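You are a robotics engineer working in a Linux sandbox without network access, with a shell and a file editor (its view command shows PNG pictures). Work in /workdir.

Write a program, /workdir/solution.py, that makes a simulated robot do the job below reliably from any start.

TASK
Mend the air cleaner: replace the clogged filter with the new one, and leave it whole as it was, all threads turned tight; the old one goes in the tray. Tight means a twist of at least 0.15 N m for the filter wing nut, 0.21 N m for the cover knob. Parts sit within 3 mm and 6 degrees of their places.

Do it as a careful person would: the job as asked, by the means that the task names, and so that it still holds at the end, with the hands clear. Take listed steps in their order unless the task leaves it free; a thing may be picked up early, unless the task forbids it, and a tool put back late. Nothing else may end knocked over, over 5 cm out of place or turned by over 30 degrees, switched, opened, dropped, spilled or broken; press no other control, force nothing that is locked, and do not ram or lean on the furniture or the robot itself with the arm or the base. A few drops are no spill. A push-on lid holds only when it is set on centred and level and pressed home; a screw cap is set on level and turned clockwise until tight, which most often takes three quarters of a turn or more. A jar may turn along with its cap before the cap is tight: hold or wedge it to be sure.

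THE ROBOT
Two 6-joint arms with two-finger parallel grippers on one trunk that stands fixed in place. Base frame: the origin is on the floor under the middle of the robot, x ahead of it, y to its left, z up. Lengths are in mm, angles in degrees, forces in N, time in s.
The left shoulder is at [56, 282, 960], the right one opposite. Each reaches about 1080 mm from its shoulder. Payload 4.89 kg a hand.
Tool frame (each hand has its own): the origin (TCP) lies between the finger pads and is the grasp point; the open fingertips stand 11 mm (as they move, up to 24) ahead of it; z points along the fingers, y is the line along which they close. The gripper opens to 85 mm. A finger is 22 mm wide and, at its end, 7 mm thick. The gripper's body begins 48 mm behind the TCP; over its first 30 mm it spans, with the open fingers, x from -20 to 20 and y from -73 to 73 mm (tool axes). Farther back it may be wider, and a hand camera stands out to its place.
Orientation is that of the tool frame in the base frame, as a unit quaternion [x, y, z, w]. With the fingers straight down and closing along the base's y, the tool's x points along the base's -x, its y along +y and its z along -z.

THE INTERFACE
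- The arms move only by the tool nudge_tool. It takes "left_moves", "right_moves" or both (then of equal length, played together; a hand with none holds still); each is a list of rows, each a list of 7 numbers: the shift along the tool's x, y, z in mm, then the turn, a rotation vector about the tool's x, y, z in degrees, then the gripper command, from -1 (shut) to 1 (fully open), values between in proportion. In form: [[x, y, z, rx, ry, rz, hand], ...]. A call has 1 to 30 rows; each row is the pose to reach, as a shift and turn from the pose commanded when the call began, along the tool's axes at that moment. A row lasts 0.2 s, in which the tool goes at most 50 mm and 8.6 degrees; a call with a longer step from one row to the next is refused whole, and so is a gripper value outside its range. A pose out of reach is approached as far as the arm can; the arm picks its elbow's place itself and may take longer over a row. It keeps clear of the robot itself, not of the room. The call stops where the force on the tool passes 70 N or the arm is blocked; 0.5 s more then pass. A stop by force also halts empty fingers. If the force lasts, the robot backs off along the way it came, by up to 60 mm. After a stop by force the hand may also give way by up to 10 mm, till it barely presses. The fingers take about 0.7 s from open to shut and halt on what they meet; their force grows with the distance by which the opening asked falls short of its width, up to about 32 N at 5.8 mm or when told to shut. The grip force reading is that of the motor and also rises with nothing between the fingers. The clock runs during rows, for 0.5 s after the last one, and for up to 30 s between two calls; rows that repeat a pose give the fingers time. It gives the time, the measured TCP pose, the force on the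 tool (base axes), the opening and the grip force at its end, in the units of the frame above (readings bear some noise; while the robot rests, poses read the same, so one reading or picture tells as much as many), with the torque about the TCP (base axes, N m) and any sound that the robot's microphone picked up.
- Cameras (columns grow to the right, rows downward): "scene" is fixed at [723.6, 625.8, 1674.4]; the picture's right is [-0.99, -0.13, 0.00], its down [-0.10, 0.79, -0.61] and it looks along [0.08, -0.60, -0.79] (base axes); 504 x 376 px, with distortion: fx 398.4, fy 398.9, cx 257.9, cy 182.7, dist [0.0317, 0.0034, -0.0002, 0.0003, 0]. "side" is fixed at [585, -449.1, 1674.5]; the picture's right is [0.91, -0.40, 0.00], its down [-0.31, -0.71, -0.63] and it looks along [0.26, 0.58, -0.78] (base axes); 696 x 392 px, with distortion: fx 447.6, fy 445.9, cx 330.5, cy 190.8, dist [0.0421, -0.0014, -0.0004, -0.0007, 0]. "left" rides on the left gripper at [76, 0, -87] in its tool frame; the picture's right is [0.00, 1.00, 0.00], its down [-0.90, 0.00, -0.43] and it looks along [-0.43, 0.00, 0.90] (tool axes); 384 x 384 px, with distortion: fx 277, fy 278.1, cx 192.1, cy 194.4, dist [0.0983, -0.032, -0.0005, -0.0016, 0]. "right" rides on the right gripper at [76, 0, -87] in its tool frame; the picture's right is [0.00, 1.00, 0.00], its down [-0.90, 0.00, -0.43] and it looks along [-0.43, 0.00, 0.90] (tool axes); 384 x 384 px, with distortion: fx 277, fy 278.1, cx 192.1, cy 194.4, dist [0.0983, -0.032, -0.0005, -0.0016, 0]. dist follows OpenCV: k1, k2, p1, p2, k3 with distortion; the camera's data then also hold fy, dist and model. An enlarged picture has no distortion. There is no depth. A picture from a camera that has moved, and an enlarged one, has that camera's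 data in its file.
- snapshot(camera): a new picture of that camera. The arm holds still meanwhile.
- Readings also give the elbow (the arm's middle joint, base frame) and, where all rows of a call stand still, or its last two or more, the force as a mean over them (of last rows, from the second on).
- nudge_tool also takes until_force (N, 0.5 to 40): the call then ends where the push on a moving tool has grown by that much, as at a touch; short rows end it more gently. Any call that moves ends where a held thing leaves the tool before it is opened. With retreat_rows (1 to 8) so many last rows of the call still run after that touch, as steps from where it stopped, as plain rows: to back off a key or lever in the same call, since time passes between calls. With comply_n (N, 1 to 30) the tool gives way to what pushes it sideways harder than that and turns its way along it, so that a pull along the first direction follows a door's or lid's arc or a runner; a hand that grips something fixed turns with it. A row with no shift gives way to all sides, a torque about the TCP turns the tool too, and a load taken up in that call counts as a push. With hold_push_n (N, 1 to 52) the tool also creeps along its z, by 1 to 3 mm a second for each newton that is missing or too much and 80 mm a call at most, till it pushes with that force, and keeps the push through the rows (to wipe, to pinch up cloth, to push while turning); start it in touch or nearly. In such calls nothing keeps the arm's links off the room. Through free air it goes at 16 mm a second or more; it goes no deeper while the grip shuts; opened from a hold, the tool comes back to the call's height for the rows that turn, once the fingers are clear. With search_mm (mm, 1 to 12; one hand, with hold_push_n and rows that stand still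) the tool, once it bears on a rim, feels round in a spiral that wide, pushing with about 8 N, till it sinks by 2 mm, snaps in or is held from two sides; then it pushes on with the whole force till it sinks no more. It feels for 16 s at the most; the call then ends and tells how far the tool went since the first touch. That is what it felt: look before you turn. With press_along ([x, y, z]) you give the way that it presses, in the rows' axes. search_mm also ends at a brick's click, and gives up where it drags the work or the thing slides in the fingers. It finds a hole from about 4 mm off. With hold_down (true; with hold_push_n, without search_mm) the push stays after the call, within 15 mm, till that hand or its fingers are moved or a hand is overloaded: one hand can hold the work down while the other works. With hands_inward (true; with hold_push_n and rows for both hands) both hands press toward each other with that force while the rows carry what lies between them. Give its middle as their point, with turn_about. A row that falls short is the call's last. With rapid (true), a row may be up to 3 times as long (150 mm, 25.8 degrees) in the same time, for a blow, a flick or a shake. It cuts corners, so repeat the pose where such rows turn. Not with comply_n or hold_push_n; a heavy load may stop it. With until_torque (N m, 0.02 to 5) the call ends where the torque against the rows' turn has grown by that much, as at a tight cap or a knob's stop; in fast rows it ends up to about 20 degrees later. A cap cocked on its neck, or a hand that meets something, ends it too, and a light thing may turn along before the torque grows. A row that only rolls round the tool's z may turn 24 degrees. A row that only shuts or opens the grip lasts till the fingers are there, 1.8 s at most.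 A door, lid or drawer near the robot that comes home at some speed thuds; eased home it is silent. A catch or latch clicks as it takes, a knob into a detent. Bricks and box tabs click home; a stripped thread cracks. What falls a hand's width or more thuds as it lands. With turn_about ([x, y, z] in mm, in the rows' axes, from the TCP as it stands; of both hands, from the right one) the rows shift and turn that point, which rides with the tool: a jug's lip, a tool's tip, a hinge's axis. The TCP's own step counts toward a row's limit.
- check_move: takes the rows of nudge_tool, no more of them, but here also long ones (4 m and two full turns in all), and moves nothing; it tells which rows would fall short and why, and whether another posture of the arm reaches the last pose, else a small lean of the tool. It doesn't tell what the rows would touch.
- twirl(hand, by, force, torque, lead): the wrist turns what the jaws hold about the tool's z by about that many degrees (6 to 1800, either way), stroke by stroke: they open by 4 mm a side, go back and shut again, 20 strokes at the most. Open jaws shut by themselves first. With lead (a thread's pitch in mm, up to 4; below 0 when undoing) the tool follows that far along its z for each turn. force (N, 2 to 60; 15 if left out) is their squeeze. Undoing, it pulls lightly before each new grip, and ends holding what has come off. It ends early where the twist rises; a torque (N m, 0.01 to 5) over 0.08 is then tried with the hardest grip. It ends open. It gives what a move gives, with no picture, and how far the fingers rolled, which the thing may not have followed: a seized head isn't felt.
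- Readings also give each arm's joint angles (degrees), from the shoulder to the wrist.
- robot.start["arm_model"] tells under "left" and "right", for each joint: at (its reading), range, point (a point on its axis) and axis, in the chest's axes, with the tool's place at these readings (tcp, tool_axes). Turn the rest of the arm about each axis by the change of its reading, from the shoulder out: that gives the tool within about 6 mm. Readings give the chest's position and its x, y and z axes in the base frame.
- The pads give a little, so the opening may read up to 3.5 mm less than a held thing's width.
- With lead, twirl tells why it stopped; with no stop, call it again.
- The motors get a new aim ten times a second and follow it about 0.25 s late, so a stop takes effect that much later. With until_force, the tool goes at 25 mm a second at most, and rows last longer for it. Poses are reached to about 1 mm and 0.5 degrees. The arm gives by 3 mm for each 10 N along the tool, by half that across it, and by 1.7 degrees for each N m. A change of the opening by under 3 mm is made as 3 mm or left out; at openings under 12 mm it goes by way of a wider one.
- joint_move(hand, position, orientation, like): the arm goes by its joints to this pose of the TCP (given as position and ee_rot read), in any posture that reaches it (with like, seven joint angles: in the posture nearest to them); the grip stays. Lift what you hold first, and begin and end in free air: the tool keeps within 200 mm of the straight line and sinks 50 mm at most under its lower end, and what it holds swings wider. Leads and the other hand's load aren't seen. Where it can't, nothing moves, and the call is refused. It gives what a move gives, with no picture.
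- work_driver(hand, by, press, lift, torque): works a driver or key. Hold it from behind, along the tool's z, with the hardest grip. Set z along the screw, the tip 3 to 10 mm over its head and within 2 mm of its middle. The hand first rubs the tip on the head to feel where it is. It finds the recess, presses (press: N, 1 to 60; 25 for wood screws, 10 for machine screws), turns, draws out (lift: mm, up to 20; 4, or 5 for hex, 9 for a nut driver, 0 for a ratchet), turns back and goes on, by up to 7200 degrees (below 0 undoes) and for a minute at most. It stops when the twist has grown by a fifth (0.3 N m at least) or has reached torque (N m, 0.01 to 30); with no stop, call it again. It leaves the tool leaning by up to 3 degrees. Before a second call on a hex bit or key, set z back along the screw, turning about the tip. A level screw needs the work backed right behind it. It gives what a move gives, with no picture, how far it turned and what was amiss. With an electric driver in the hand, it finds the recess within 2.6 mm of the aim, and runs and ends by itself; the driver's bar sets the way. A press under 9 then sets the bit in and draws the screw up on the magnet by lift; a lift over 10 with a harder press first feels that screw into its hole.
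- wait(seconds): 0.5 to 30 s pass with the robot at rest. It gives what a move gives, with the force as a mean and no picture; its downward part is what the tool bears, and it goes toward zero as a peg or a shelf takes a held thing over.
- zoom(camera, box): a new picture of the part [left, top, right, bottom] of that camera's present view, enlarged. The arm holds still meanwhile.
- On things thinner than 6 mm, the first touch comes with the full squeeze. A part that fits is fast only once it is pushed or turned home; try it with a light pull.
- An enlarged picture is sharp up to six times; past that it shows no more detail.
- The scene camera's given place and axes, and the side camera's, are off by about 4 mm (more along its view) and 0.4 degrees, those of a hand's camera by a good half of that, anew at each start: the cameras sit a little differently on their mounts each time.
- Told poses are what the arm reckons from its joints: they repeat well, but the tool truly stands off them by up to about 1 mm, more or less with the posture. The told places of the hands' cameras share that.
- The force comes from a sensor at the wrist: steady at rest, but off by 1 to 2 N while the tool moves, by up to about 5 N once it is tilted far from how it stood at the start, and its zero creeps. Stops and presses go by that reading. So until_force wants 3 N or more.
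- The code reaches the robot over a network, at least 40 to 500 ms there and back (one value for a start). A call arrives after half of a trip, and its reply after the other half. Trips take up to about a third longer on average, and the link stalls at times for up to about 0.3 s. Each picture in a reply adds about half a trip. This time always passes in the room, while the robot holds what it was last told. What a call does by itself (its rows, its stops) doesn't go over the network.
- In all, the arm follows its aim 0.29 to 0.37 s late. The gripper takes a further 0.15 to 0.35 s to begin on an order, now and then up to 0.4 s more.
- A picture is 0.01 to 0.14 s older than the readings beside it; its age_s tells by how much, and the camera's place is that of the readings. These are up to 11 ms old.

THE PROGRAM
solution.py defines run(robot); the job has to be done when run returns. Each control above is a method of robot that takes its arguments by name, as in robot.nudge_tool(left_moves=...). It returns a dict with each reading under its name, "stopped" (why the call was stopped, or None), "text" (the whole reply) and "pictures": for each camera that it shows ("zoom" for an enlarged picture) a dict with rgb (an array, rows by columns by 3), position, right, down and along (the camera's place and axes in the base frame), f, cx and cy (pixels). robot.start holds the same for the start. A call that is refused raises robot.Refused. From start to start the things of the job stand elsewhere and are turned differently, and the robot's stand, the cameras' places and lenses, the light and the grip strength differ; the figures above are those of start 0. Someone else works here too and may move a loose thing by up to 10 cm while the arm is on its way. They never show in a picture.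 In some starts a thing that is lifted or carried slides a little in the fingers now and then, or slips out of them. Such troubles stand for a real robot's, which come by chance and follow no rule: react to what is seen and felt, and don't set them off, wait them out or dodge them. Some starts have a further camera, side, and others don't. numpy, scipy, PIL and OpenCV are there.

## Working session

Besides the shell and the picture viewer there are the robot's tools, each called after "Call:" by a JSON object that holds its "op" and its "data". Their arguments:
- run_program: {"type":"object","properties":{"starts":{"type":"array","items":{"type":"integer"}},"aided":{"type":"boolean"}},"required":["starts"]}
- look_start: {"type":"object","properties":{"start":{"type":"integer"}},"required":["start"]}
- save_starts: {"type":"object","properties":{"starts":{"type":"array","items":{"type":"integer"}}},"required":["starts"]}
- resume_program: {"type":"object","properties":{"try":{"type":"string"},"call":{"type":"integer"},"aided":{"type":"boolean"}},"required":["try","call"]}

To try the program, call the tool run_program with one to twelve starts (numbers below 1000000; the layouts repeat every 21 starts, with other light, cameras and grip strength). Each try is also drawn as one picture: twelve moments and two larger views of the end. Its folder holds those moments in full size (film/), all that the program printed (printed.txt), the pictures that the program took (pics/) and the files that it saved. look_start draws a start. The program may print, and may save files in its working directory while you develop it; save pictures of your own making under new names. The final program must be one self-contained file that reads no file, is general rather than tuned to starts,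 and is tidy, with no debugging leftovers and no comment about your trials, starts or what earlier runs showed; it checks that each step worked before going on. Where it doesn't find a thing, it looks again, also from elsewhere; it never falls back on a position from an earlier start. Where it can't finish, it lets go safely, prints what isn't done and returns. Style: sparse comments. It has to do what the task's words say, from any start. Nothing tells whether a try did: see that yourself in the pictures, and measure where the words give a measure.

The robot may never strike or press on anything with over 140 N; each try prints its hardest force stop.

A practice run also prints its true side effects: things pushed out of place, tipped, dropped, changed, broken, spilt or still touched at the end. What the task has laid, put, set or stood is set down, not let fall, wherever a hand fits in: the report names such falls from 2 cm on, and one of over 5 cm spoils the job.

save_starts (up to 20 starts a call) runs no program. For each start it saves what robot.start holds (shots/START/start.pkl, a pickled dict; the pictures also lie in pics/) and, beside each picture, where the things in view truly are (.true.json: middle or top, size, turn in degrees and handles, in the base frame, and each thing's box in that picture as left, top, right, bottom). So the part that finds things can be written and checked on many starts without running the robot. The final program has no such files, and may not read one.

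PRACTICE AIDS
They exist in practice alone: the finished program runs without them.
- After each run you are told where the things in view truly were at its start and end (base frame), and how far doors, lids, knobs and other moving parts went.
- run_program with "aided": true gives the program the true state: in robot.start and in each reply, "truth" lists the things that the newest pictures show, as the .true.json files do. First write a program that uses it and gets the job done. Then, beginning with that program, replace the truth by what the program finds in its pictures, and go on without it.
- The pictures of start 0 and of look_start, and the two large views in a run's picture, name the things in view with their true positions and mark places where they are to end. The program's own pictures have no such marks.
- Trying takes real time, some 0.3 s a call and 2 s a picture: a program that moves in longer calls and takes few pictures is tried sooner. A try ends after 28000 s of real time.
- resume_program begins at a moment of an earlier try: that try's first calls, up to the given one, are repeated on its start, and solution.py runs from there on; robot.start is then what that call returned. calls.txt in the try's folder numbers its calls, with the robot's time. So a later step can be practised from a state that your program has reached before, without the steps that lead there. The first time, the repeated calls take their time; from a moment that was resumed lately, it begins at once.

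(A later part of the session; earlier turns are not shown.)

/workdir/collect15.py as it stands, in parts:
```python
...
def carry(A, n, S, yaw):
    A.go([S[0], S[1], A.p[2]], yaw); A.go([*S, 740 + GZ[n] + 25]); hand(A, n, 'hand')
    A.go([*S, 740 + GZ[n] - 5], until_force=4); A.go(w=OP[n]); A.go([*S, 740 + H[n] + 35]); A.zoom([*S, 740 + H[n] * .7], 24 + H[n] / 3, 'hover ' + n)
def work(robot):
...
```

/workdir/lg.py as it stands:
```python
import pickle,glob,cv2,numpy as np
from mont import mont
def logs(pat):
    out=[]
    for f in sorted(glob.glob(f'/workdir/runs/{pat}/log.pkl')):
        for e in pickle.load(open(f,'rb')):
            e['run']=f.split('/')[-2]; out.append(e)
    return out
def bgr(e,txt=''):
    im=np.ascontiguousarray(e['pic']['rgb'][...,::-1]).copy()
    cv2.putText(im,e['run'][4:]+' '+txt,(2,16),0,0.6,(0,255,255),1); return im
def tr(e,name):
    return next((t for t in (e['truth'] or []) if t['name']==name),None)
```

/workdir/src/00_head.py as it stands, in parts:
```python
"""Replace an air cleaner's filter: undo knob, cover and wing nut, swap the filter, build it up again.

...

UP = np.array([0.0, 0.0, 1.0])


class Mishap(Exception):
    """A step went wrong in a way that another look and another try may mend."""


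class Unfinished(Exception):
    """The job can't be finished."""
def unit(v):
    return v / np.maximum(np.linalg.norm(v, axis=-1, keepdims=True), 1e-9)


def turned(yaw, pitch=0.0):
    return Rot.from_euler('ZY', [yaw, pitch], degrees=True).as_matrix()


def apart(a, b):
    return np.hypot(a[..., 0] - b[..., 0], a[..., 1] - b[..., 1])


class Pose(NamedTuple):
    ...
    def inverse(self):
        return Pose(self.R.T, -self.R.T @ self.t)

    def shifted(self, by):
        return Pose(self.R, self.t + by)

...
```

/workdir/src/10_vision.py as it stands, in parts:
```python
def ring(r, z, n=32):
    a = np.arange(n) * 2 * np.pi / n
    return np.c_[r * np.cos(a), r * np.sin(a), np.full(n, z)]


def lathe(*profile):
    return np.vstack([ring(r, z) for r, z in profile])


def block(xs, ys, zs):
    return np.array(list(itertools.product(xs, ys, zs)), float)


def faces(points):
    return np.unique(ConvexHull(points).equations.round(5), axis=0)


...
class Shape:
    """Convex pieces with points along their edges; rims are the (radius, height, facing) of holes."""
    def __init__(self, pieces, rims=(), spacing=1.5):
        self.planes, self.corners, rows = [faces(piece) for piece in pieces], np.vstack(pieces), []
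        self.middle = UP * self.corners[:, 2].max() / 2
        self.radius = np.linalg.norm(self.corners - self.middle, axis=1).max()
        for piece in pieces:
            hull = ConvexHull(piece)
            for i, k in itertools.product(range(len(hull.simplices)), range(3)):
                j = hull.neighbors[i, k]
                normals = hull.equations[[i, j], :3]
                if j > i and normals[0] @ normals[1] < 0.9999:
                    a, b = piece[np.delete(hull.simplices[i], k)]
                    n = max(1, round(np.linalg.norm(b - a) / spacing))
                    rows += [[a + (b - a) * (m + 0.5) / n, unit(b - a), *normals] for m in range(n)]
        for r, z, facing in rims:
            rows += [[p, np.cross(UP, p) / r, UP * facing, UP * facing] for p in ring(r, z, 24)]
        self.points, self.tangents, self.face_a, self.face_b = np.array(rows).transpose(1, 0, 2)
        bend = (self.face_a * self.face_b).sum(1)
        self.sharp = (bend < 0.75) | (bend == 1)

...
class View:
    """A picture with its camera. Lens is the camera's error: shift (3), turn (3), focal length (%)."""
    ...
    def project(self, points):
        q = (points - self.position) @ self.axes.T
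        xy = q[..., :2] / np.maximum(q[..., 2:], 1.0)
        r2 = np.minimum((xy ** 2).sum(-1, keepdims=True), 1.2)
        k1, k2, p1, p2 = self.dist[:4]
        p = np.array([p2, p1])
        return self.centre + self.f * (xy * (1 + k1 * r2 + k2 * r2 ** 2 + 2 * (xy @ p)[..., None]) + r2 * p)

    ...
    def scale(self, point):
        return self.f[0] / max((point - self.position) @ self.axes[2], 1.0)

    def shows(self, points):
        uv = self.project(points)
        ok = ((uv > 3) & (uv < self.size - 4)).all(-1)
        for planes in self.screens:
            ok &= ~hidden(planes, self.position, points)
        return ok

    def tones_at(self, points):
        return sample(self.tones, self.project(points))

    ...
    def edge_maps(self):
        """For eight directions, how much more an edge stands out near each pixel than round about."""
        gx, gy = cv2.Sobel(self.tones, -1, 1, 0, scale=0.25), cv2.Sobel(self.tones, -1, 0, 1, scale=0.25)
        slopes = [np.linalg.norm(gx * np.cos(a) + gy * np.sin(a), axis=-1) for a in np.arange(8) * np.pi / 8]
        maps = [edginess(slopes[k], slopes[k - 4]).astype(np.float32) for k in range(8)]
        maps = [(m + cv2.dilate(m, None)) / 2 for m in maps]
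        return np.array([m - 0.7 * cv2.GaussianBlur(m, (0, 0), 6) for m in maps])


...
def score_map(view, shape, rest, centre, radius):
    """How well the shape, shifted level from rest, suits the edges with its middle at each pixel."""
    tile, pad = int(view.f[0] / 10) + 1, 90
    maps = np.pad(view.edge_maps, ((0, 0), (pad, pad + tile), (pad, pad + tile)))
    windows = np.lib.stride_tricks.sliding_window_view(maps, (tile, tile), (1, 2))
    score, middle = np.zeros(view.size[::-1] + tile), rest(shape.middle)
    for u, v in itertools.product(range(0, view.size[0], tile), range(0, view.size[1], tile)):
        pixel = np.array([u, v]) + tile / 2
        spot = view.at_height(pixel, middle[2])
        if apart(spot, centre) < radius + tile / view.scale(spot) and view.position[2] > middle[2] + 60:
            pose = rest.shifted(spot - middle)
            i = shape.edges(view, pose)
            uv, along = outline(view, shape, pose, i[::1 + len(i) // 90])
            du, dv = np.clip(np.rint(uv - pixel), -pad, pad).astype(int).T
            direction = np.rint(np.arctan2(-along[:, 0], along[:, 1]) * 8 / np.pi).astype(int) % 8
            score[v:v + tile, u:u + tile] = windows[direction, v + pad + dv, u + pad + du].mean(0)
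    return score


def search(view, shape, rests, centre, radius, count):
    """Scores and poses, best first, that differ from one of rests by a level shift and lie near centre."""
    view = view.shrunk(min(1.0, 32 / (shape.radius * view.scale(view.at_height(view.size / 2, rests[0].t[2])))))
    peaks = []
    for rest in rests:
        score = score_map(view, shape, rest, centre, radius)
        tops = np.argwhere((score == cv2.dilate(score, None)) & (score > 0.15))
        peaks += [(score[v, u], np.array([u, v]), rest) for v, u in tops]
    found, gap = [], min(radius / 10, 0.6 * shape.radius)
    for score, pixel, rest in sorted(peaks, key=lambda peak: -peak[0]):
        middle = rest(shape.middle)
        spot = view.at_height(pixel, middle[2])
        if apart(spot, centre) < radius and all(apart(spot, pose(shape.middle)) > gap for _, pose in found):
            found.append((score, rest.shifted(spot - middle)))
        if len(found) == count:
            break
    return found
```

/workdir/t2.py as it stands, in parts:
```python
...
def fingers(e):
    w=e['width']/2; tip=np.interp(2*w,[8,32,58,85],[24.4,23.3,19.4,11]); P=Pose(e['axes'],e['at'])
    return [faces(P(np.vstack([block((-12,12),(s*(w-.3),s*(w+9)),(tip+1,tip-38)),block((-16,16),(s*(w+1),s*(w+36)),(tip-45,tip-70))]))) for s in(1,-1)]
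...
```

```bash
cd /workdir && python3 - <<'E'
s=open('src/10_vision.py').read()
s=s.replace('''        return np.array([m - 0.7 * cv2.GaussianBlur(m, (0, 0), 6) for m in maps])
''','''        return np.array([np.pad(m - 0.7 * cv2.GaussianBlur(m, (0, 0), 6), (PAD, 2 * PAD)) for m in maps])
''')
s=s.replace('''    tile, pad = int(view.f[0] / 10) + 1, 90
    maps = np.pad(view.edge_maps, ((0, 0), (pad, pad + tile), (pad, pad + tile)))
    windows = np.lib.stride_tricks.sliding_window_view(maps, (tile, tile), (1, 2))
''','''    tile = min(int(view.f[0] / 10) + 1, 48)
    windows = np.lib.stride_tricks.sliding_window_view(view.edge_maps, (tile, tile), (1, 2))
''')
s=s.replace("-pad, pad)","-PAD, PAD)").replace("v + pad + dv, u + pad + du","v + PAD + dv, u + PAD + du")
s=s.replace('''        if apart(spot, centre) < radius and all(apart(spot, pose(shape.middle)) > gap for _, pose in found):
            found.append((score, rest.shifted(spot - middle)))
''','''        fresh = all(apart(spot, pose(shape.middle)) > gap for _, pose in found)
        if fresh and apart(spot, centre) < radius and view.shows(spot[None])[0]:
            found.append((score, rest.shifted(spot - middle)))
''')
open('src/10_vision.py','w').write(s)
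s=open('src/00_head.py').read()
s=s.replace("UP = np.array([0.0, 0.0, 1.0])\n","""UP = np.array([0.0, 0.0, 1.0])
PAD = 80            # border round the edge maps, px
BENCH = 740.0       # first guess of the table's height, until it has been felt
STUD_TOP = 206.0
TIGHT = 0.45        # N m
""")
open('src/00_head.py','w').write(s)
E
cat > src/20_parts.py <<'E'


def wing(sign):
    corners = [(5.5, 1.5), (14.5, 5.5), (19, 12.5), (17.5, 19), (12, 19), (5.5, 9.5)]
    return np.array([(sign * x, y, z) for x, z in corners for y in (-1.9, 1.9)])


def rounded_square(half, r, z):
    corner = ring(r, z, 16)
    return corner + np.sign(corner.round(6)) * [half - r, half - r, 0]


KNOB = Shape([lathe((16.2, 5.6), (16.2, 15.6), (14.1, 18)), lathe((8, 0), (8, 6.5))])
COVER = Shape([lathe((29.1, 0), (29.1, 75.5), (27.6, 80.2), (3.6, 82))], [(3.6, 82, 1), (27, 0, -1)])
FILTER = Shape([lathe((23.8, 0), (23.1, 46.5)), lathe((23.8, 46), (23.6, 49.8))], [(3.9, 49.8, 1), (14, 0, -1)])
NUT = Shape([lathe((8.4, 0.4), (8.5, 8.6)), wing(1), wing(-1)], [(3.5, 8.6, 1), (3.5, 0.4, -1)])
TRAY = Shape([np.vstack([rounded_square(57, 10, 0), rounded_square(60, 12, 25)])], spacing=3)
CLEANER = Shape(COVER.pieces + [piece + UP * 82 for piece in KNOB.pieces])

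# Upright cylinders (x, y, radius, foot, top) round the engine; x runs from the stud to the crankshaft.
ENGINE = np.array([
    (0, 0, 4, 112, STUD_TOP), (0, 0, 34, 104, 118), (0, 0, 26, 58, 104), (0, 0, 18, 36, 58), (45, 0, 20, 66, 92),
    (155, 0, 113, 28, 42), (155, 0, 88, 0, 120), (155, 0, 103, 120, 178), (155, 0, 82, 178, 212),
    (155, 110, 55, 45, 145), (155, 160, 45, 45, 135), (135, -135, 45, 85, 185), (195, -135, 45, 85, 185),
    (10, -40, 12, 70, 100), (35, -65, 14, 70, 100), (65, -90, 16, 72, 110), (90, -110, 18, 78, 120),
    *[(x, y, 25, 0, 30) for x in (72, 110, 150, 190, 230) for y in (-80, 80)]], float)


class Thing:
    """Something to be found; yaws are those at which it looks different."""

    def __init__(self, name, shape, yaws=(0,)):
        self.name, self.shape, self.yaws = name, shape, yaws
        self.pose, self.lost, self.on_stud = None, True, False

    @property
    def middle(self):
        return self.pose(self.shape.middle)

    def rests(self, height):
        return [Pose(turned(yaw), UP * height) for yaw in self.yaws]

    def cylinders(self):
        corners = self.pose(self.shape.corners)
        return [(*self.middle[:2], apart(corners, self.middle).max(), corners[:, 2].min(), corners[:, 2].max())]


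class Tray(Thing):
    def cylinders(self):
        rim = [(a, b, 0) for a in np.linspace(-56, 56, 12) for b in (-57, 57)]
        return [(x, y, 5, z, z + 25) for x, y, z in self.pose(np.vstack([rim, np.array(rim)[:, [1, 0, 2]]]))]

    def holds(self, part):
        return np.abs(self.pose.inverse()(part.middle)[:2]).max() < 38


class Part(Thing):
    """A part that goes on the stud, with its foot at the height seat.

    The jaws take it at its width, their tips as low as bite; thread is the length that it is screwed,
    in strokes from one side of sweep to the other.
    """

    def __init__(self, name, shape, seat, width, opening, bite, thread=0.0, sweep=0, yaws=(0,)):
        super().__init__(name, shape, yaws)
        self.seat, self.width, self.opening, self.bite = seat, width, opening, bite
        self.thread, self.sweep = thread, sweep
        self.height = 2 * shape.middle[2]
        self.grip = bite + fingertip(width)
E
sed -i 's/        self.planes, self.corners, rows = \[faces(piece) for piece in pieces\], np.vstack(pieces), \[\]/        self.pieces, self.corners, rows = pieces, np.vstack(pieces), []\n        self.planes = [faces(piece) for piece in pieces]/' src/10_vision.py
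cat > src/30_arm.py <<'E'


def fingertip(opening):
    return np.interp(opening, [8, 32, 58, 85], [24.4, 23.3, 19.4, 11])


def tool_pose(stance):
    return Pose(turned(stance[3], 180 - stance[4]), np.array(stance[:3], float))


def backed(stance, by):
    return np.r_[stance[:3] - by * tool_pose(stance).R[:, 2], stance[3:]]


def raised(stance, by):
    return np.r_[stance[:3] + by * UP, stance[3:]]


def between(a, b, step, turn=8.0):
    n = int(np.ceil(max(np.linalg.norm(b[:3] - a[:3]) / step, np.hypot(*(b - a)[3:]) / turn, 1)))
    return [a + (b - a) * k / n for k in range(1, n + 1)]


def hand_balls(opening):
    """Balls (x, y, z, radius) in the tool frame that fill out the fingers, gripper, camera and wrist."""
    tip, half = fingertip(opening), opening / 2
    pads = [(x, half + 4, tip - back, 5.5) for x in (-6, 6) for back in (5, 15, 25)]
    side = np.array(pads + [(0, half + 14, tip - 42, 15), (0, half + 12, tip - 60, 19), (0, 25, -66, 22)])
    body = [(0, 0, -66, 22), (0, 0, -98, 40), (0, 0, -135, 44), (0, 0, -180, 46), (0, 0, -242, 66),
            (45, 0, -112, 25), (78, 0, -98, 34)]
    return np.vstack([side, side * [1, -1, 1, 1], body])


def clearance(stances, balls, cylinders):
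    centres = np.array([tool_pose(stance)(balls[:, :3]) for stance in stances])[:, :, None]
    radial = apart(centres, cylinders) - cylinders[:, 2]
    upright = np.maximum(cylinders[:, 3] - centres[..., 2], centres[..., 2] - cylinders[:, 4])
    gap = np.hypot(np.maximum(radial, 0), np.maximum(upright, 0)) + np.minimum(np.maximum(radial, upright), 0)
    return (gap - balls[:, 3:]).min()


class Arm:
    def __init__(self, robot, side):
        start = robot.start
        self.robot, self.side, self.reading = robot, side, start
        self.model = {key: np.array(value, float) for key, value in start['arm_model'][side].items()}
        self.chest = Pose(np.array(start['chest axes']).T, np.array(start['chest position']))
        self.sign = np.sign(self.model['point'][0, 1])
        self.home = np.array([450, 420 * self.sign, 1150, 0, 0])
        self.camera = Camera(robot, side, self)
        self.opening, self.held, self.hold = 85.0, None, None
        self.sync()

    def read(self, key):
        return np.array(self.reading[f'{self.side}_{key}'], float)

    @property
    def pose(self):
        return Pose(Rot.from_quat(self.read('ee_rot')).as_matrix(), self.read('position'))

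    def sync(self):
        """Count further moves from where the tool is, not from where it was sent."""
        self.aim = R, t = self.pose
        self.stance = np.r_[t, self.aim.yaw, np.degrees(np.arctan2(-R[2, 0], -R[2, 2]))]

    def play(self, stances, **options):
        rows, turn = [], np.zeros(3)
        for stance in stances:
            R, t = self.aim.inverse() @ tool_pose(stance)
            short = Rot.from_matrix(R).as_rotvec(degrees=True)
            turn = min(short, short - 360 * unit(short) * np.any(turn), key=lambda way: np.linalg.norm(way - turn))
            rows.append([*t.tolist(), *turn.tolist(), float(self.opening / 42.5 - 1)])
        self.reading = self.robot.nudge_tool(**{f'{self.side}_moves': rows}, **options)
        self.stance, self.aim = stances[-1], tool_pose(stances[-1])
        stopped = bool(self.reading['stopped']) or np.linalg.norm(self.aim.t - self.pose.t) > 5
        if stopped:
            self.sync()
        if self.held:
            self.held.pose = self.pose @ self.hold
            if self.read('gripper_width') < self.held.width - 7:
                part, self.held = self.held, None
                part.lost = True
                raise Mishap(f'the {part.name} slipped out of the fingers')
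        return stopped

    def move(self, goal, step=40.0, **options):
        """Go straight to a stance; tells whether the move was cut short."""
        goal = np.array(goal, float)
        rolls = np.linalg.norm(np.delete(goal - self.stance, 3)) < 1.5
        stances = between(self.stance, goal, step, 23.0 if rolls and abs(goal[4]) < 0.1 else 8.0)
        return any(self.play(stances[i:i + 30], **options) for i in range(0, len(stances), 30))

    def settle(self, goal):
        for _ in range(4):
            self.sync()
            if np.abs(self.stance - goal).max() < 0.3 or self.move(goal):
                break

    def jaws(self, opening):
        if opening != self.opening:
            self.opening = opening
            self.play([self.stance])

    def take(self, part):
        """Count the part between the shut jaws as held; they centre it along their line."""
        if abs(self.read('gripper_width') - part.width) > 4.5:
            part.lost = True
            self.jaws(part.opening)
            raise Mishap(f"the jaws didn't close on the {part.name}")
        hold = self.pose.inverse() @ part.pose
        self.held, self.hold = part, hold.shifted([0, -hold(part.shape.middle)[1], 0])
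        part.on_stud = False

    def release(self, opening):
        self.held = None
        self.jaws(opening)

    def balls(self):
        if not self.held:
            return hand_balls(self.opening)
        shape = self.held.shape
        points = self.hold(np.vstack([shape.corners[::3], shape.corners[::8] * [0.4, 0.4, 1]]))
        return np.vstack([hand_balls(self.held.width), np.c_[points, np.full(len(points), 8.0)]])

    def screens(self):
        """Face planes of the fingers, which hide things from the hand's camera."""
        half = self.read('gripper_width') / 2
        tip = fingertip(2 * half)
        finger = np.vstack([block((-12, 12), (half - 0.3, half + 9), (tip + 1, tip - 38)),
                            block((-16, 16), (half + 1, half + 36), (tip - 45, tip - 70))])
        return [faces(self.pose(finger * [1, side, 1])) for side in (1, -1)]

    def reaches(self, stance):
        model, goal = self.model, self.chest.inverse() @ tool_pose(stance)
        margin = np.array([5, 5, 0, 14, 5, 5, 5])
        angles = model['at']
        for _ in range(14):
            link, columns = Pose(np.eye(3), np.zeros(3)), []
            turns = Rot.from_rotvec(model['axis'] * (angles - model['at'])[:, None], degrees=True).as_matrix()
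            for turn, point, axis in zip(turns, model['point'], model['axis']):
                columns.append((link(point), link.R @ axis))
                link = link @ Pose(turn, point - turn @ point)
            tool = link @ Pose(model['tool_axes'].T, model['tcp'])
            error = np.r_[goal.t - tool.t, 200 * Rot.from_matrix(goal.R @ tool.R.T).as_rotvec()]
            if np.linalg.norm(error) < 1:
                return True
            points, axes = np.array(columns).transpose(1, 0, 2)
            J = np.c_[np.cross(axes, tool.t - points), 200 * axes]
            change = np.degrees(np.linalg.solve(J @ J.T + 30 * np.eye(7), J @ error))
            angles = angles + change * min(1, 40 / np.abs(change).max())
            angles = np.clip(angles, model['range'][:, 0] + margin, model['range'][:, 1] - margin)
        return False


class Camera:
    def __init__(self, robot, name, arm=None):
        self.robot, self.name, self.arm, self.lens = robot, name, arm, np.zeros(7)
        self.first = first = robot.start['pictures'][name]
        self.mount = Pose(np.array([first[k] for k in ('right', 'down', 'along')]).T, np.array(first['position']))
        if arm:
            self.mount = arm.pose.inverse() @ self.mount

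    def view(self, picture, subject=None):
        screens = self.arm.screens() if self.arm else []
        if self.arm and self.arm.held not in (None, subject):
            screens.append(faces(self.arm.held.pose(self.arm.held.shape.corners)))
        return View(picture, self.lens, screens)

    def snapshot(self):
        return self.view(self.robot.snapshot(camera=self.name)['pictures'][self.name])

    def zoom(self, point, radius, subject=None):
        R, t = self.arm.pose @ self.mount if self.arm else self.mount
        whole = View(dict(self.first, position=t, right=R[:, 0], down=R[:, 1], along=R[:, 2]), self.lens)
        half = np.clip(1.15 * radius * whole.scale(point), whole.size.min() / 12, whole.size.min() / 2)
        u, v = np.clip(whole.project(point), half, whole.size - half)
        reply = self.robot.zoom(camera=self.name, box=[int(u - half), int(v - half), int(u + half), int(v + half)])
        return self.view(reply['pictures']['zoom'], subject)
E
cat > t8.py <<'E'
from dev import *
import time
class R: start=pickle.load(open('shots/0/start.pkl','rb'))
A=Arm(R,'left');B=Arm(R,'right')
t=time.time()
for y in (0,50,150): print(y,max(z for z in range(900,1300,5) if A.reaches([820,y,z,0,0])))
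print([yaw for yaw in range(-175,180,10) if not A.reaches([820,50,960,yaw,0])],[yaw for yaw in range(-175,180,10) if not B.reaches([820,-150,960,yaw,0])])
print([max(x for x in range(500,1000,5) if A.reaches([x,y,790,0,0])) for y in (-200,-100,0,100,200,400,600)])
print(time.time()-t, B.reaches([808.4,-17.5,932.3,85,20]),B.reaches([878,-170,1056,0,0]),B.reaches([868,-170,1056,0,0]))
for yaw in (0,45,90,-45,-90): print(yaw,[l for l in range(-70,71,10) if A.reaches([720,300,770,yaw,l])])
E
python3 t8.py
```

```text
0 1000
50 1055
150 1130
[155, 165, 175] [-175, -165]
[735, 810, 870, 915, 945, 975, 955]
2.6061854362487793 True False True
0 [-50, -40, -30, -20, -10, 0, 10, 20, 30, 40, 50, 60, 70]
45 [-70, -60, -50, -40, -30, -20, -10, 0, 10, 20, 30, 40, 50, 60, 70]
90 [-70, -60, -50, -40, -30, -20, -10, 0, 10, 20, 30, 40, 50, 60, 70]
-45 [-60, -50, -40, -30, -20, -10, 0, 10, 20, 30, 40, 50, 60, 70]
-90 [-70, -60, -50, -40, -30, -20, -10, 0, 10, 20, 30, 40, 50, 60, 70]
```

```bash
cd /workdir && cat > src/40_job.py <<'E'


class Workshop:
    """What is known of the bench, and the looking and travelling that every step needs."""

    def __init__(self, robot):
        self.robot = robot
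        self.arms = [Arm(robot, 'left'), Arm(robot, 'right')]
        self.fixed = [Camera(robot, name) for name in ('scene', 'side') if name in robot.start['pictures']]
        self.knob = Part('knob', KNOB, 194, width=32, opening=52, bite=2.5, thread=6, sweep=135)
        self.cover = Part('cover', COVER, 112, width=58, opening=82, bite=51)
        self.nut = Part('wing nut', NUT, 168, width=17, opening=50, bite=1.8, thread=6, sweep=90, yaws=range(0, 180, 12))
        self.old = Part('clogged filter', FILTER, 118, width=47, opening=72, bite=26)
        self.new = Part('new filter', FILTER, 118, width=47, opening=72, bite=26)
        self.tray = Tray('tray', TRAY, range(0, 90, 8))
        self.things = [self.knob, self.cover, self.nut, self.old, self.new, self.tray]
        self.stud, self.heading = np.array([800.0, 0.0, BENCH]), None
        self.cells = np.dstack(np.meshgrid(np.arange(400, 1100, 10), np.arange(-900, 900, 10), [0.0]))
        self.bench_seen = np.zeros(self.cells.shape[:2], bool)

    @property
    def table(self):
        return self.stud[2]

    def obstacles(self, without=None):
        if self.heading is None:
            return np.array([(800, 0, 2000, 0, self.table + 230)])
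        engine = ENGINE + [0, 0, 0, self.table, self.table]
        engine[:, :2] = engine[:, :2] @ turned(self.heading)[:2, :2].T + self.stud[:2]
        around = [thing for thing in self.things if thing.pose and not thing.lost and thing is not without]
        return np.vstack([engine] + [thing.cylinders() for thing in around])

    def route(self, arm, goal):
        """The shortest clear way that rises, crosses (round the engine's front, if need be) and sinks."""
        start, balls, cylinders = arm.stance, arm.balls(), self.obstacles(arm.held)
        tops = [[end] + [raised(end, z - end[2]) for z in np.arange(self.table + 70, self.table + 380, 15) if z > end[2]]
                for end in (start, goal)]
        ways = [[a, b] for a, b in itertools.product(*tops)]
        ways += [[a, np.r_[self.stud[0] - 160, (a[1] + b[1]) / 2, max(a[2], b[2]), (a + b)[3:] / 2], b] for a, b in ways]
        reaches = functools.cache(lambda stance: stance == tuple(start) or arm.reaches(np.array(stance)))
        for way in sorted(ways, key=lambda w: np.linalg.norm(np.diff([start, *w, goal], axis=0)[:, :3], axis=1).sum()):
            if clearance(way, balls, cylinders) > 8 and all(reaches(tuple(stance)) for stance in way):
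                if clearance([s for a, b in zip(way, way[1:]) for s in between(a, b, 15)], balls, cylinders) > 8:
                    return way + [goal]
        raise Mishap('there is no clear way for the arm')

    def travel(self, arm, goal, alone=True):
        goal = np.array(goal, float)
        for other in self.arms:
            if alone and other is not arm and apart(other.stance, other.home) > 20:
                self.travel(other, other.home, alone=False)
        arm.sync()
        if apart(arm.stance, goal) < 4 and np.abs(goal - arm.stance)[3:].max() < 4:
            way = [goal]
        else:
            way = self.route(arm, goal)
        for stance in way:
            if np.abs(stance - arm.stance).max() > 0.2 and arm.move(stance):
                raise Mishap('the arm was stopped on its way')

    def note_bench(self, view):
        points = (self.cells + UP * self.table).reshape(-1, 3)
        green = view.shows(points) & (view.tones_at(points)[:, 1] > 0.17)
        self.bench_seen |= green.reshape(self.bench_seen.shape)

    def inspect(self, camera, thing, pose, radius=16, doubt=0.1):
        """Best pose and quality of the thing in an enlarged picture of that place; doubt is that of its height."""
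        shape, middle = thing.shape, pose(thing.shape.middle)
        view = camera.zoom(middle, shape.radius + radius / 2)
        seeds = [seed for _, seed in search(view, shape, thing.rests(pose.t[2]), middle, radius, 4)]
        fits = [fit([view], shape, seed, [5, 5, doubt, 0.1, 0.1, 10]) for seed in [pose] + seeds]
        return max(fits, key=lambda result: result[1])

    def confirm(self, camera, thing, radius=16):
        """Look closely where the thing should be, and correct its pose."""
        pose, quality = self.inspect(camera, thing, thing.pose, radius)
        if quality < (0.3 if apart(pose.t, thing.pose.t) < 3 else SURE):
            thing.lost = True
            raise Mishap(f"the {thing.name} isn't where it was")
        thing.pose = pose

    def viewpoints(self, centre):
        """Yields cameras that see the surroundings of centre, bringing a hand's camera about as needed."""
        idle = [arm for arm in self.arms if apart(arm.stance, arm.home) > 20]
        yield from [arm.camera for arm in idle]
        yield from self.fixed
        for dx, dy, yaw in ((-70, 0, 0), (-170, 0, 0), (-90, 150, -35), (-90, -150, 35), (-120, 320, 0), (-120, -320, 0)):
            for arm in sorted(self.arms, key=lambda a: (not a.held, apart(a.home, centre + [0, dy, 0]))):
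                stances = [np.r_[centre[:2] + [dx - back, dy], self.table + 300, yaw, 0] for back in (0, 50, 100)]
                stance = next(filter(arm.reaches, stances), None)
                if stance is not None:
                    self.travel(arm, stance)
                    if not arm.held:
                        arm.jaws(85)
                    yield arm.camera
                    break

    def find(self, thing, heights=(0,), doubt=0.1):
        centre, radius = (thing.middle, 350) if thing.pose else (self.stud, 700)
        twins = [other for other in self.things if other.shape is thing.shape and other is not thing and other.pose]
        for camera in self.viewpoints(centre):
            view = camera.snapshot()
            self.note_bench(view)
            rests = [rest for height in heights for rest in thing.rests(self.table + height)]
            seeds = [seed for score, seed in search(view, thing.shape, rests, centre, radius, 5) if score > 0.3]
            for seed in [seed for seed in seeds if all(apart(seed.t, twin.pose.t) > 25 for twin in twins)][:3]:
                pose, quality = self.inspect(camera, thing, seed, 0.4 * thing.shape.radius, doubt)
                if quality > SURE:
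                    thing.pose, thing.lost, thing.on_stud = pose, False, False
                    return
        raise Unfinished(f"the {thing.name} can't be found")

    def free_spot(self, arms, near, part):
        """A place on the table, as roomy as can be, that all these arms reach."""
        seen = cv2.morphologyEx(self.bench_seen.astype(np.uint8), cv2.MORPH_CLOSE, np.ones((3, 3)))
        edge = 10 * cv2.distanceTransform(np.pad(seen, 1), cv2.DIST_L2, 5)[1:-1, 1:-1]
        beside = (edge > 45) & (self.cells[..., 0] > self.stud[0] - 135)
        spots, cylinders = self.cells[beside] + UP * self.table, self.obstacles(part)
        gaps = (apart(spots[:, None], cylinders) - cylinders[:, 2]).min(1)
        room = np.min([edge[beside] / 75, gaps / 110, apart(spots, self.stud) / 200, np.ones(len(spots))], axis=0)
        for i in np.argsort(apart(spots, near) - 800 * room)[::2]:
            stances = [np.r_[spots[i] + UP * z, 0, 0] for z in (200, 20)]
            if gaps[i] > 55 and all(arm.reaches(stance) for stance in stances for arm in arms):
                return spots[i]
        raise Unfinished(f'there is no free place for the {part.name}')
E
cat > src/50_steps.py <<'E'


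class Repair(Workshop):
    def survey(self):
        """Find the cleaner, the new filter and the tray, and choose the arm that works on the stud."""
        for arm in self.arms:
            self.travel(arm, [640, 170 * arm.sign, self.table + 410, 0, 0], alone=False)
        cleaner = Thing('air cleaner', CLEANER)
        self.find(cleaner, heights=self.cover.seat + np.array([0, -40, 40]), doubt=15)
        self.stud = cleaner.pose.t - UP * self.cover.seat
        views = [camera.snapshot() for camera in [arm.camera for arm in self.arms] + self.fixed[:1]]
        cowl = ring(92, 165) + [155, 0, 0]
        redness = np.zeros(120)
        for view in views:
            self.note_bench(view)
            points = np.vstack([Pose(turned(3 * k), self.stud)(cowl) for k in range(120)])
            redness += (view.shows(points) * np.clip(-view.tones_at(points)[:, 1], 0, 0.6)).reshape(120, -1).sum(1)
        self.heading = 3 * redness.argmax()
        self.seat_parts()
        self.find(self.new)
        self.find(self.tray)
        self.arm = min(self.arms, key=lambda arm: apart(arm.home, self.stud))

    def seat_parts(self):
        for part in (self.knob, self.cover, self.nut, self.old):
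            part.pose, part.lost, part.on_stud = Pose(np.eye(3), self.stud + UP * part.seat), False, True

    def over_stud(self, height, yaw=0):
        return np.r_[self.stud + UP * height, yaw, 0]

    def measure_stud(self):
        """Look at the knob from all round and feel its top; that also calibrates the hand's camera."""
        arm, knob, views = self.arm, self.knob, []
        top = knob.seat + knob.height
        for offset, height, yaw in ((-70, 110, 0), (0, 50, 120), (0, 50, 0), (0, 50, -120)):
            self.travel(arm, self.over_stud(top + height, yaw) + [offset, 0, 0, 0, 0])
            knob.pose, quality = self.inspect(arm.camera, knob, knob.pose, 16, 8 if offset else 0.1)
            if quality < SURE:
                raise Mishap("the knob doesn't show clearly")
            views.append(arm.camera.latest)
            if offset:
                self.stud = knob.pose.t - UP * knob.seat
        doubts = [5, 5, 0.1, 0.01, 0.01, 0.01, 1.5, 1.5, 4, 0.2, 0.2, 0.2, 0.8]
        rough = np.mean([fit([view], KNOB, knob.pose, doubts[:6])[0].t for view in views[1:]], axis=0)
        self.stud[:2] = rough[:2]
        arm.jaws(0)
        arm.move(self.over_stud(top + 45, -120))
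        if not arm.move(self.over_stud(top, -120), step=3, until_force=4):
            raise Mishap("the knob can't be felt")
        self.stud[2] = arm.stance[2] - fingertip(0) + 0.4 - top
        arm.move(self.over_stud(top + 45, -120))
        pose, quality = fit(views, KNOB, Pose(np.eye(3), self.stud + UP * knob.seat), doubts)
        if quality < 0.55:
            raise Mishap("the looks at the knob don't agree")
        self.stud[:2], arm.camera.lens = pose.t[:2], views[0].lens
        self.seat_parts()
        for thing in (self.new, self.tray):
            thing.pose = thing.pose.shifted(UP * (self.table - thing.pose.t[2]))
        return True

    def spot_on_stud(self, part):
        """Look whether the part is on the stud, and how high."""
        arm = self.arm
        self.travel(arm, self.over_stud(STUD_TOP + 50))
        arm.jaws(max(arm.opening, part.opening))
        seat = Pose(part.pose.R if part.on_stud else np.eye(3), self.stud + UP * part.seat)
        pose, quality = self.inspect(arm.camera, part, seat, 12, 4)
        ray = pose(UP * part.height) - arm.camera.latest.position
        pose = pose.shifted(ray * (ray[:2] @ (self.stud - pose.t)[:2]) / (ray[:2] @ ray[:2]))
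        part.on_stud = quality > 0.35 and apart(pose.t, self.stud) < 2.5 and -4 < pose.t[2] - seat.t[2] < 15
        if part.on_stud:
            part.pose = pose
        part.lost = not part.on_stud
        return part.on_stud

    def relocate(self, part):
        self.robot.wait(seconds=1.5)
        if not (apart(part.middle, self.stud) < 40 and part.middle[2] > self.table + 110 and self.spot_on_stud(part)):
            self.find(part)

    def grasps(self, part):
        """Stances and openings that take the part where it stands, the plain ones first."""
        yaws = np.arange(-135, 136, 15)
        if part.shape is NUT:
            yaws = part.pose.yaw + np.add.outer([-360, -180, 0, 180, 360], [0, -15, 15]).ravel()
        for lean, yaw, opening in itertools.product((0, 15, 30, 45), yaws, (part.opening, part.width + 14)):
            slant = np.sin(np.radians(lean))
            for higher in (0, 7) if part.height > 30 else (0,):
                tips = part.pose.t + turned(yaw) @ [10 * slant, 0, part.bite + higher + 11 * slant]
                askew = abs((yaw - part.pose.yaw + 90) % 180 - 90) if part.shape is NUT else 0
                cost = 4 * (lean > 0) + lean / 10 + abs(yaw) / 100 + askew / 5 + higher / 4 + (opening < part.opening)
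                if abs(yaw) < 140:
                    yield cost, backed(np.r_[tips, yaw, lean], fingertip(part.width)), opening

    def plan_grasp(self, part, arms):
        """The best arm, grasp, opening and gate from which the hand goes in along its fingers."""
        cylinders, options = self.obstacles(part), []
        for cost, grasp, opening in self.grasps(part):
            gate = backed(grasp, part.height - part.bite + 18 + 1.5 * abs(grasp[4]))
            way = [grasp] + between(grasp, gate, 15) + [raised(gate, z) for z in (30, 60, 100, 150)]
            gap = clearance(way, hand_balls(opening), cylinders)
            if gap > -2:
                options += [(cost - min(gap, 12) + 8 * i, arm, grasp, opening, gate) for i, arm in enumerate(arms)]
        for _, arm, grasp, opening, gate in sorted(options, key=lambda option: option[0]):
            if arm.reaches(grasp) and arm.reaches(raised(gate, 60)):
                return arm, grasp, opening, gate
        raise Unfinished(f"the {part.name} can't be reached")

    def pick(self, part, arms):
        """Take a loose part from the table; gives the arm that holds it."""
        for _ in range(3):
            arm, _, opening, gate = self.plan_grasp(part, arms)
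            self.travel(arm, gate)
            arm.jaws(opening)
            self.confirm(arm.camera, part)
            chosen, grasp, opening, new_gate = self.plan_grasp(part, arms)
            if chosen is arm and np.abs(new_gate - gate).max() < 20:
                break
        else:
            raise Mishap(f"the {part.name} doesn't stay in one place")
        arm.jaws(opening)
        arm.settle(new_gate)
        try:
            seen = part.pose
            if arm.move(grasp, until_force=5):
                part.lost = True
                raise Mishap(f'the hand met something beside the {part.name}')
            self.confirm(arm.camera, part, 8)
            part.pose = seen
            arm.jaws(0)
            arm.take(part)
        finally:
            arm.move(new_gate, step=15)
        return arm

    def set_down(self, arm, spot):
        """Stand the held part with its foot on that spot, and look at it."""
        part = arm.held
        lean = arm.stance[4] if abs(arm.stance[4]) > 2 else 0
        stances = [np.array([0, 0, 0, yaw, lean], float) for yaw in (0, 45, -45, 90, -90, 135, -135)]
        stances = [np.r_[spot - tool_pose(s)(arm.hold.t), s[3:]] for s in stances]
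        balls, cylinders = hand_balls(part.opening), self.obstacles(part)
        stances = [s for s in stances if arm.reaches(s) and arm.reaches(raised(s, 100))]
        if not stances:
            raise Mishap(f'the place for the {part.name} is out of reach')
        down = max(stances, key=lambda s: min(8, clearance([s, raised(s, 40)], balls, cylinders)))
        self.travel(arm, raised(down, 22))
        touched = arm.move(raised(down, -12), step=3, until_force=4)
        if not touched or arm.stance[2] > down[2] + 15:
            self.bench_seen[apart(self.cells, spot) < 30] = False
            arm.move(raised(arm.stance, 40))
            raise Mishap(f"the {part.name} can't be stood there")
        part.pose = part.pose.shifted(UP * (spot[2] - part.pose.t[2]))
        part.pose = Pose(turned(part.pose.yaw), part.pose.t)
        arm.release(part.opening)
        arm.move(backed(arm.stance, part.height - part.bite + 25), step=20)
        self.confirm(arm.camera, part)

    def take_hold(self, part, z, yaw):
        """Shut the jaws round a part on the stud, with the tool at that height and yaw."""
        arm, goal = self.arm, np.r_[self.stud[:2], z, yaw, 0]
        arm.jaws(part.opening)
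        arm.sync()
        if arm.move(goal, **({'until_force': 6} if arm.stance[2] > z + 8 else {})):
            part.lost = True
            raise Mishap(f'the hand met something beside the {part.name}')
        arm.settle(goal)
        arm.jaws(0)
        if abs(arm.read('gripper_width') - part.width) > 6:
            part.lost = True
            arm.jaws(part.opening)
            raise Mishap(f"the jaws didn't close on the {part.name}")

    def first_yaw(self, part, way):
        """Where a first stroke begins that turns the given way: for the nut, in line with its wings."""
        return way * ((way * part.pose.yaw + 130) % 180 - 130) if part.shape is NUT else -way * part.sweep

    def unscrew(self, part, z, yaw):
        arm = self.arm
        for _ in range(int(2 * part.thread * 180 / part.sweep)):
            z += (part.sweep - yaw) / 360
            arm.move(np.r_[self.stud[:2], z, part.sweep, 0])
            arm.move(raised(arm.stance, 3), step=1.5)
            if arm.pose.t[2] > z + 2:
                return
            yaw = -part.sweep
            self.take_hold(part, z, yaw)
        raise Unfinished(f"the {part.name} doesn't come undone")

    def lift_off(self, part):
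        arm = self.arm
        if part.shape is NUT and not self.spot_on_stud(part):
            raise Mishap("the wing nut doesn't show on the stud")
        z, yaw = part.pose.t[2] + part.grip, self.first_yaw(part, 1)
        self.travel(arm, self.over_stud(STUD_TOP + 45, yaw))
        self.take_hold(part, z, yaw)
        if part.thread:
            self.unscrew(part, z, yaw)
        part.pose = Pose(turned(arm.pose.yaw), arm.pose.t - UP * part.grip)
        arm.take(part)
        if arm.move(self.over_stud(STUD_TOP + 18 + part.grip, arm.stance[3]), until_force=15):
            arm.release(part.opening)
            part.lost = True
            raise Mishap(f'the {part.name} sticks on the stud')

    def check_hold(self, arm):
        """Look how the held part sits in the fingers; tells whether it is fit to go on the stud."""
        part, tool = arm.held, arm.pose
        view = arm.camera.zoom(part.middle, part.shape.radius + 6, part)
        seeds = [part.pose.shifted(slide * tool.R[:, 2]) for slide in (0, -3, 3, -6, 6, 9, 12)]
        fits = [fit([view], part.shape, seed, [0.3, 0.2, 3, 0.2, 1.5, 10], tool.R) for seed in seeds]
        pose, quality = max(fits, key=lambda result: result[1])
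        if quality > SURE:
            part.pose, arm.hold = pose, tool.inverse() @ pose
        return quality > SURE and pose.tilt < 4

    def mount(self, part):
        """Lower the held part over the stud as far as it slides, and let go; tells whether it went."""
        arm = self.arm

        def placing(height):
            stance = self.over_stud(height)
            hole = arm.hold(UP * (0 if part.thread else part.height))
            return np.r_[self.stud[:2] - (tool_pose(stance).R @ hole)[:2], stance[2] + arm.hold.t[2], 0, 0]

        self.travel(arm, placing(STUD_TOP + 20))
        if not self.check_hold(arm):
            return False
        rest = part.seat + part.thread
        arm.settle(placing(STUD_TOP + 8))
        arm.move(placing(rest - 4), step=4, until_force=4)
        if part.pose.t[2] > self.table + rest + 3:
            arm.play([arm.stance] * 2, hold_push_n=8, search_mm=4)
            arm.sync()
            self.check_hold(arm)
        if part.pose.t[2] > self.table + rest + 3:
            arm.move(np.r_[arm.stance[:2], placing(STUD_TOP + 20)[2:]], step=10)
            return False
        arm.release(part.opening)
        part.on_stud = True
        return True

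    def tighten(self, part):
        """Screw the part down till it bears the torque wanted."""
        arm, zero = self.arm, None
        z, yaw = part.pose.t[2] + part.grip, self.first_yaw(part, -1)
        zero = arm.read('moment')[2]
        for _ in range(int(2 * part.thread * 180 / part.sweep)):
            self.take_hold(part, z, yaw)
            z = max(z - (yaw + part.sweep) / 360, self.table + part.seat + part.grip)
            end, slack, strained = np.r_[self.stud[:2], z - 0.7, -part.sweep, 0], 3, 0
            while arm.stance[3] > end[3] + 1:
                if slack >= 3:
                    slack = 0 if arm.move(end, until_torque=0.15) else slack
                    continue
                arm.move(np.r_[end[:3], max(arm.stance[3] - 6, end[3]), 0])
                twist = arm.read('moment')[2] - zero
                slack, strained = slack + 1 if twist < 0.1 else 0, strained + (twist > 0.7 * TIGHT)
                if twist > TIGHT or strained > 7:
                    arm.jaws(part.opening)
                    return
            yaw = part.sweep
        arm.jaws(part.opening)
        raise Mishap(f"the {part.name} doesn't get tight")

    def holder(self, part):
        return next((arm for arm in self.arms if arm.held is part), None)

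    def put_aside(self, part):
        if part.on_stud:
            self.lift_off(part)
        if self.arm.held:
            self.set_down(self.arm, self.free_spot([self.arm], self.stud + [-100, 240 * self.arm.sign, 0], part))
        return True

    def scrap(self, part):
        if self.tray.lost:
            self.find(self.tray)
        above = np.r_[self.tray.pose.t + UP * (part.grip + 115), 0, 0]
        arms = sorted(self.arms, key=lambda a: (not a.reaches(above), a is not self.arm))
        if part.on_stud:
            self.lift_off(part)
        elif not self.holder(part):
            if self.tray.holds(part):
                return True
            self.pick(part, arms)
        arm = self.holder(part)
        if arm is not arms[0]:
            self.set_down(arm, self.free_spot(self.arms, self.stud, part))
            return False
        self.travel(arm, above - [45, 0, 0, 0, 0])
        self.confirm(arm.camera, self.tray, 30)
        self.set_down(arm, self.tray.pose.t + UP * 4)
        self.confirm(arm.camera, self.tray, 30)
        return False

    def install(self, part):
        if not part.on_stud:
            arm = self.holder(part) or self.pick(part, sorted(self.arms, key=lambda a: a is not self.arm))
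            if arm is not self.arm or abs(arm.stance[4]) > 2 or not self.mount(part):
                self.set_down(arm, self.free_spot({arm, self.arm}, part.pose.t, part))
                return False
        if part.thread:
            self.tighten(part)
        if not self.spot_on_stud(part):
            raise Mishap(f"the {part.name} doesn't show on the stud")
        if part.pose.t[2] > self.table + part.seat + 2.5:
            print(f"The {part.name} doesn't sit home.")
            self.put_aside(part)
            return False
        return True

    def persist(self, step, part):
        """Repeat a step till it says that it is done; a part that went astray is looked for first."""
        for _ in range(12):
            try:
                if part.lost:
                    self.relocate(part)
                if step(part):
                    return
            except Mishap as mishap:
                print(f'{mishap}; trying again.')
        raise Unfinished(f'too many tries with the {part.name}')

    def work(self):
        self.survey()
        self.persist(lambda knob: self.measure_stud(), self.knob)
        for part in (self.knob, self.cover, self.nut):
            self.persist(self.put_aside, part)
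        self.persist(self.scrap, self.old)
        for part in (self.new, self.nut, self.cover, self.knob):
            self.persist(self.install, part)

    def withdraw(self):
        for arm in self.arms:
            if arm.held:
                self.set_down(arm, self.free_spot([arm], arm.stance, arm.held))
            self.travel(arm, arm.home, alone=False)


def run(robot):
    repair = Repair(robot)
    try:
        repair.work()
        print('The air cleaner is whole again, with the new filter; the clogged one is in the tray.')
    except (Mishap, Unfinished, robot.Refused) as trouble:
        print(f'Not finished: {trouble}.')
    repair.withdraw()
E
python3 - <<'E'
s=open('/workdir/src/00_head.py').read()
s=s.replace("TIGHT = 0.45        # N m\n","TIGHT = 0.45        # N m\nSURE = 0.42         # share of a model's edges that a picture has to show\n")
open('/workdir/src/00_head.py','w').write(s)
s=open('/workdir/src/30_arm.py').read()
s=s.replace("        return View(picture, self.lens, screens)\n","        self.latest = View(picture, self.lens, screens)\n        return self.latest\n")
s=s.replace("self.robot, self.name, self.arm, self.lens = robot, name, arm, np.zeros(7)\n","self.robot, self.name, self.arm = robot, name, arm\n        self.lens, self.latest = np.zeros(7), None\n")
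open('/workdir/src/30_arm.py','w').write(s)
E
cat > debug_tail.py <<'E'


# ---------------------------------------------------------------- development only
import pickle, time, traceback
np.set_printoptions(suppress=True, precision=1, linewidth=170)
_LOG, _OUT, _NOW = [], [], [0.0, {}]
_TN = {'knob': 'cover knob', 'cover': 'air cleaner cover', 'wing nut': 'filter wing nut', 'air cleaner': 'air cleaner cover'}
def _say(*a): _OUT.append(f'{_NOW[0]:6.1f} ' + ' '.join(str(x) for x in a))
_print = print
def print(*a): _say('PRINT', *a); _print(round(_NOW[0]), *a)
def _truth(thing):
    t = _NOW[1].get(_TN.get(thing.name, thing.name))
    return '' if not t else f"true {t.get('centre')} yaw {t.get('yaw')} tilt {t.get('tilt')}"
def _wrap(cls, name, after=None):
    f = getattr(cls, name)
    def g(self, *a, **k):
        d = ' '.join(getattr(x, 'name', None) or getattr(x, 'side', None) or str(np.round(x, 1) if isinstance(x, (np.ndarray, float)) else '') for x in a)
        if not after: _say('>', name, d)
        r = f(self, *a, **k)
        if after: after(self, r, *a, **k)
        return r
    setattr(cls, name, g)
def _inspected(self, r, camera, thing, pose, *a, **k):
    _LOG.append(dict(tag='inspect', name=thing.name, pic=camera.latest.picture, lens=camera.lens, screens=camera.latest.screens, seed=tuple(pose), pose=tuple(r[0]), q=r[1], time=_NOW[0], truth=dict(_NOW[1]), args=a))
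    _say(f'  inspect#{len(_LOG)-1}', camera.name, thing.name, r[0](thing.shape.middle), 'yaw', round(r[0].yaw), 'tilt', round(r[0].tilt), 'moved', r[0].t - pose.t, 'q', round(r[1], 2), _truth(thing))
def _held(self, r, arm):
    c = arm.camera
    _LOG.append(dict(tag='hold', name=arm.held.name, pic=c.latest.picture, lens=c.lens, screens=c.latest.screens, pose=tuple(arm.held.pose), q=float(r), time=_NOW[0], truth=dict(_NOW[1])))
    _say(f'  hold#{len(_LOG)-1}', r, arm.hold.t, 'tilt', round(arm.held.pose.tilt, 1), arm.held.middle, _truth(arm.held))
def _snapped(self, r):
    _LOG.append(dict(tag='snap', name=self.name, pic=r.picture, lens=self.lens, screens=r.screens, time=_NOW[0], truth=dict(_NOW[1])))
    _say(f'  snap#{len(_LOG)-1}', self.name)
def _played(self, r, stances, **k):
    _say('    play', self.side[0], len(stances), stances[-1], 'at', self.pose.t, round(self.pose.yaw), 'w', self.read('gripper_width'), 'Fz', self.read('force')[2], 'Mz', self.read('moment')[2], k or '', (self.reading['stopped'] or '')[:150] if r else '')
    if 'search_mm' in k: _say('      ', self.reading['text'][:400]); _print(round(_NOW[0]), 'searched', self.held.name)
for _n in ('find', 'free_spot'): _wrap(Workshop, _n)
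for _n in ('measure_stud', 'spot_on_stud', 'pick', 'set_down', 'lift_off', 'mount', 'tighten', 'withdraw', 'relocate'): _wrap(Repair, _n)
_wrap(Workshop, 'inspect', _inspected); _wrap(Repair, 'check_hold', _held); _wrap(Camera, 'snapshot', _snapped); _wrap(Arm, 'play', _played)
_wrap(Repair, 'measure_stud', lambda s, r: _say('STUD', s.stud, s.heading, np.round(s.arm.camera.lens, 2).tolist()))
_wrap(Repair, 'tighten', lambda s, r, p: _say('TIGHT', p.name))
class _Robot:
    def __init__(s, r): s._r, s.start, s.Refused = r, r.start, r.Refused
    def __getattr__(s, n):
        def call(**k):
            out = getattr(s._r, n)(**k)
            _NOW[0] = out.get('time', _NOW[0])
            if out.get('truth'): _NOW[1] = {t['name']: t for t in out['truth']}
            return out
        return call
_run = run
def run(robot):
    try: _run(_Robot(robot))
    except Exception: _print(traceback.format_exc()[-900:])
    finally:
        _print('cpu', round(time.process_time()))
        pickle.dump(_LOG, open('log.pkl', 'wb')); open('trace.txt', 'w').write('\n'.join(_OUT) + '\n')
E
cat > build.sh <<'E'
#!/bin/bash
cd /workdir; cat src/*.py > solution.py
[ "$1" = final ] || cat debug_tail.py $2 >> solution.py
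python3 -c "import ast;ast.parse(open('solution.py').read());exec(open('solution.py').read())" && wc -l solution.py
E
chmod +x build.sh; ./build.sh dev
```

```text
1081 solution.py
```

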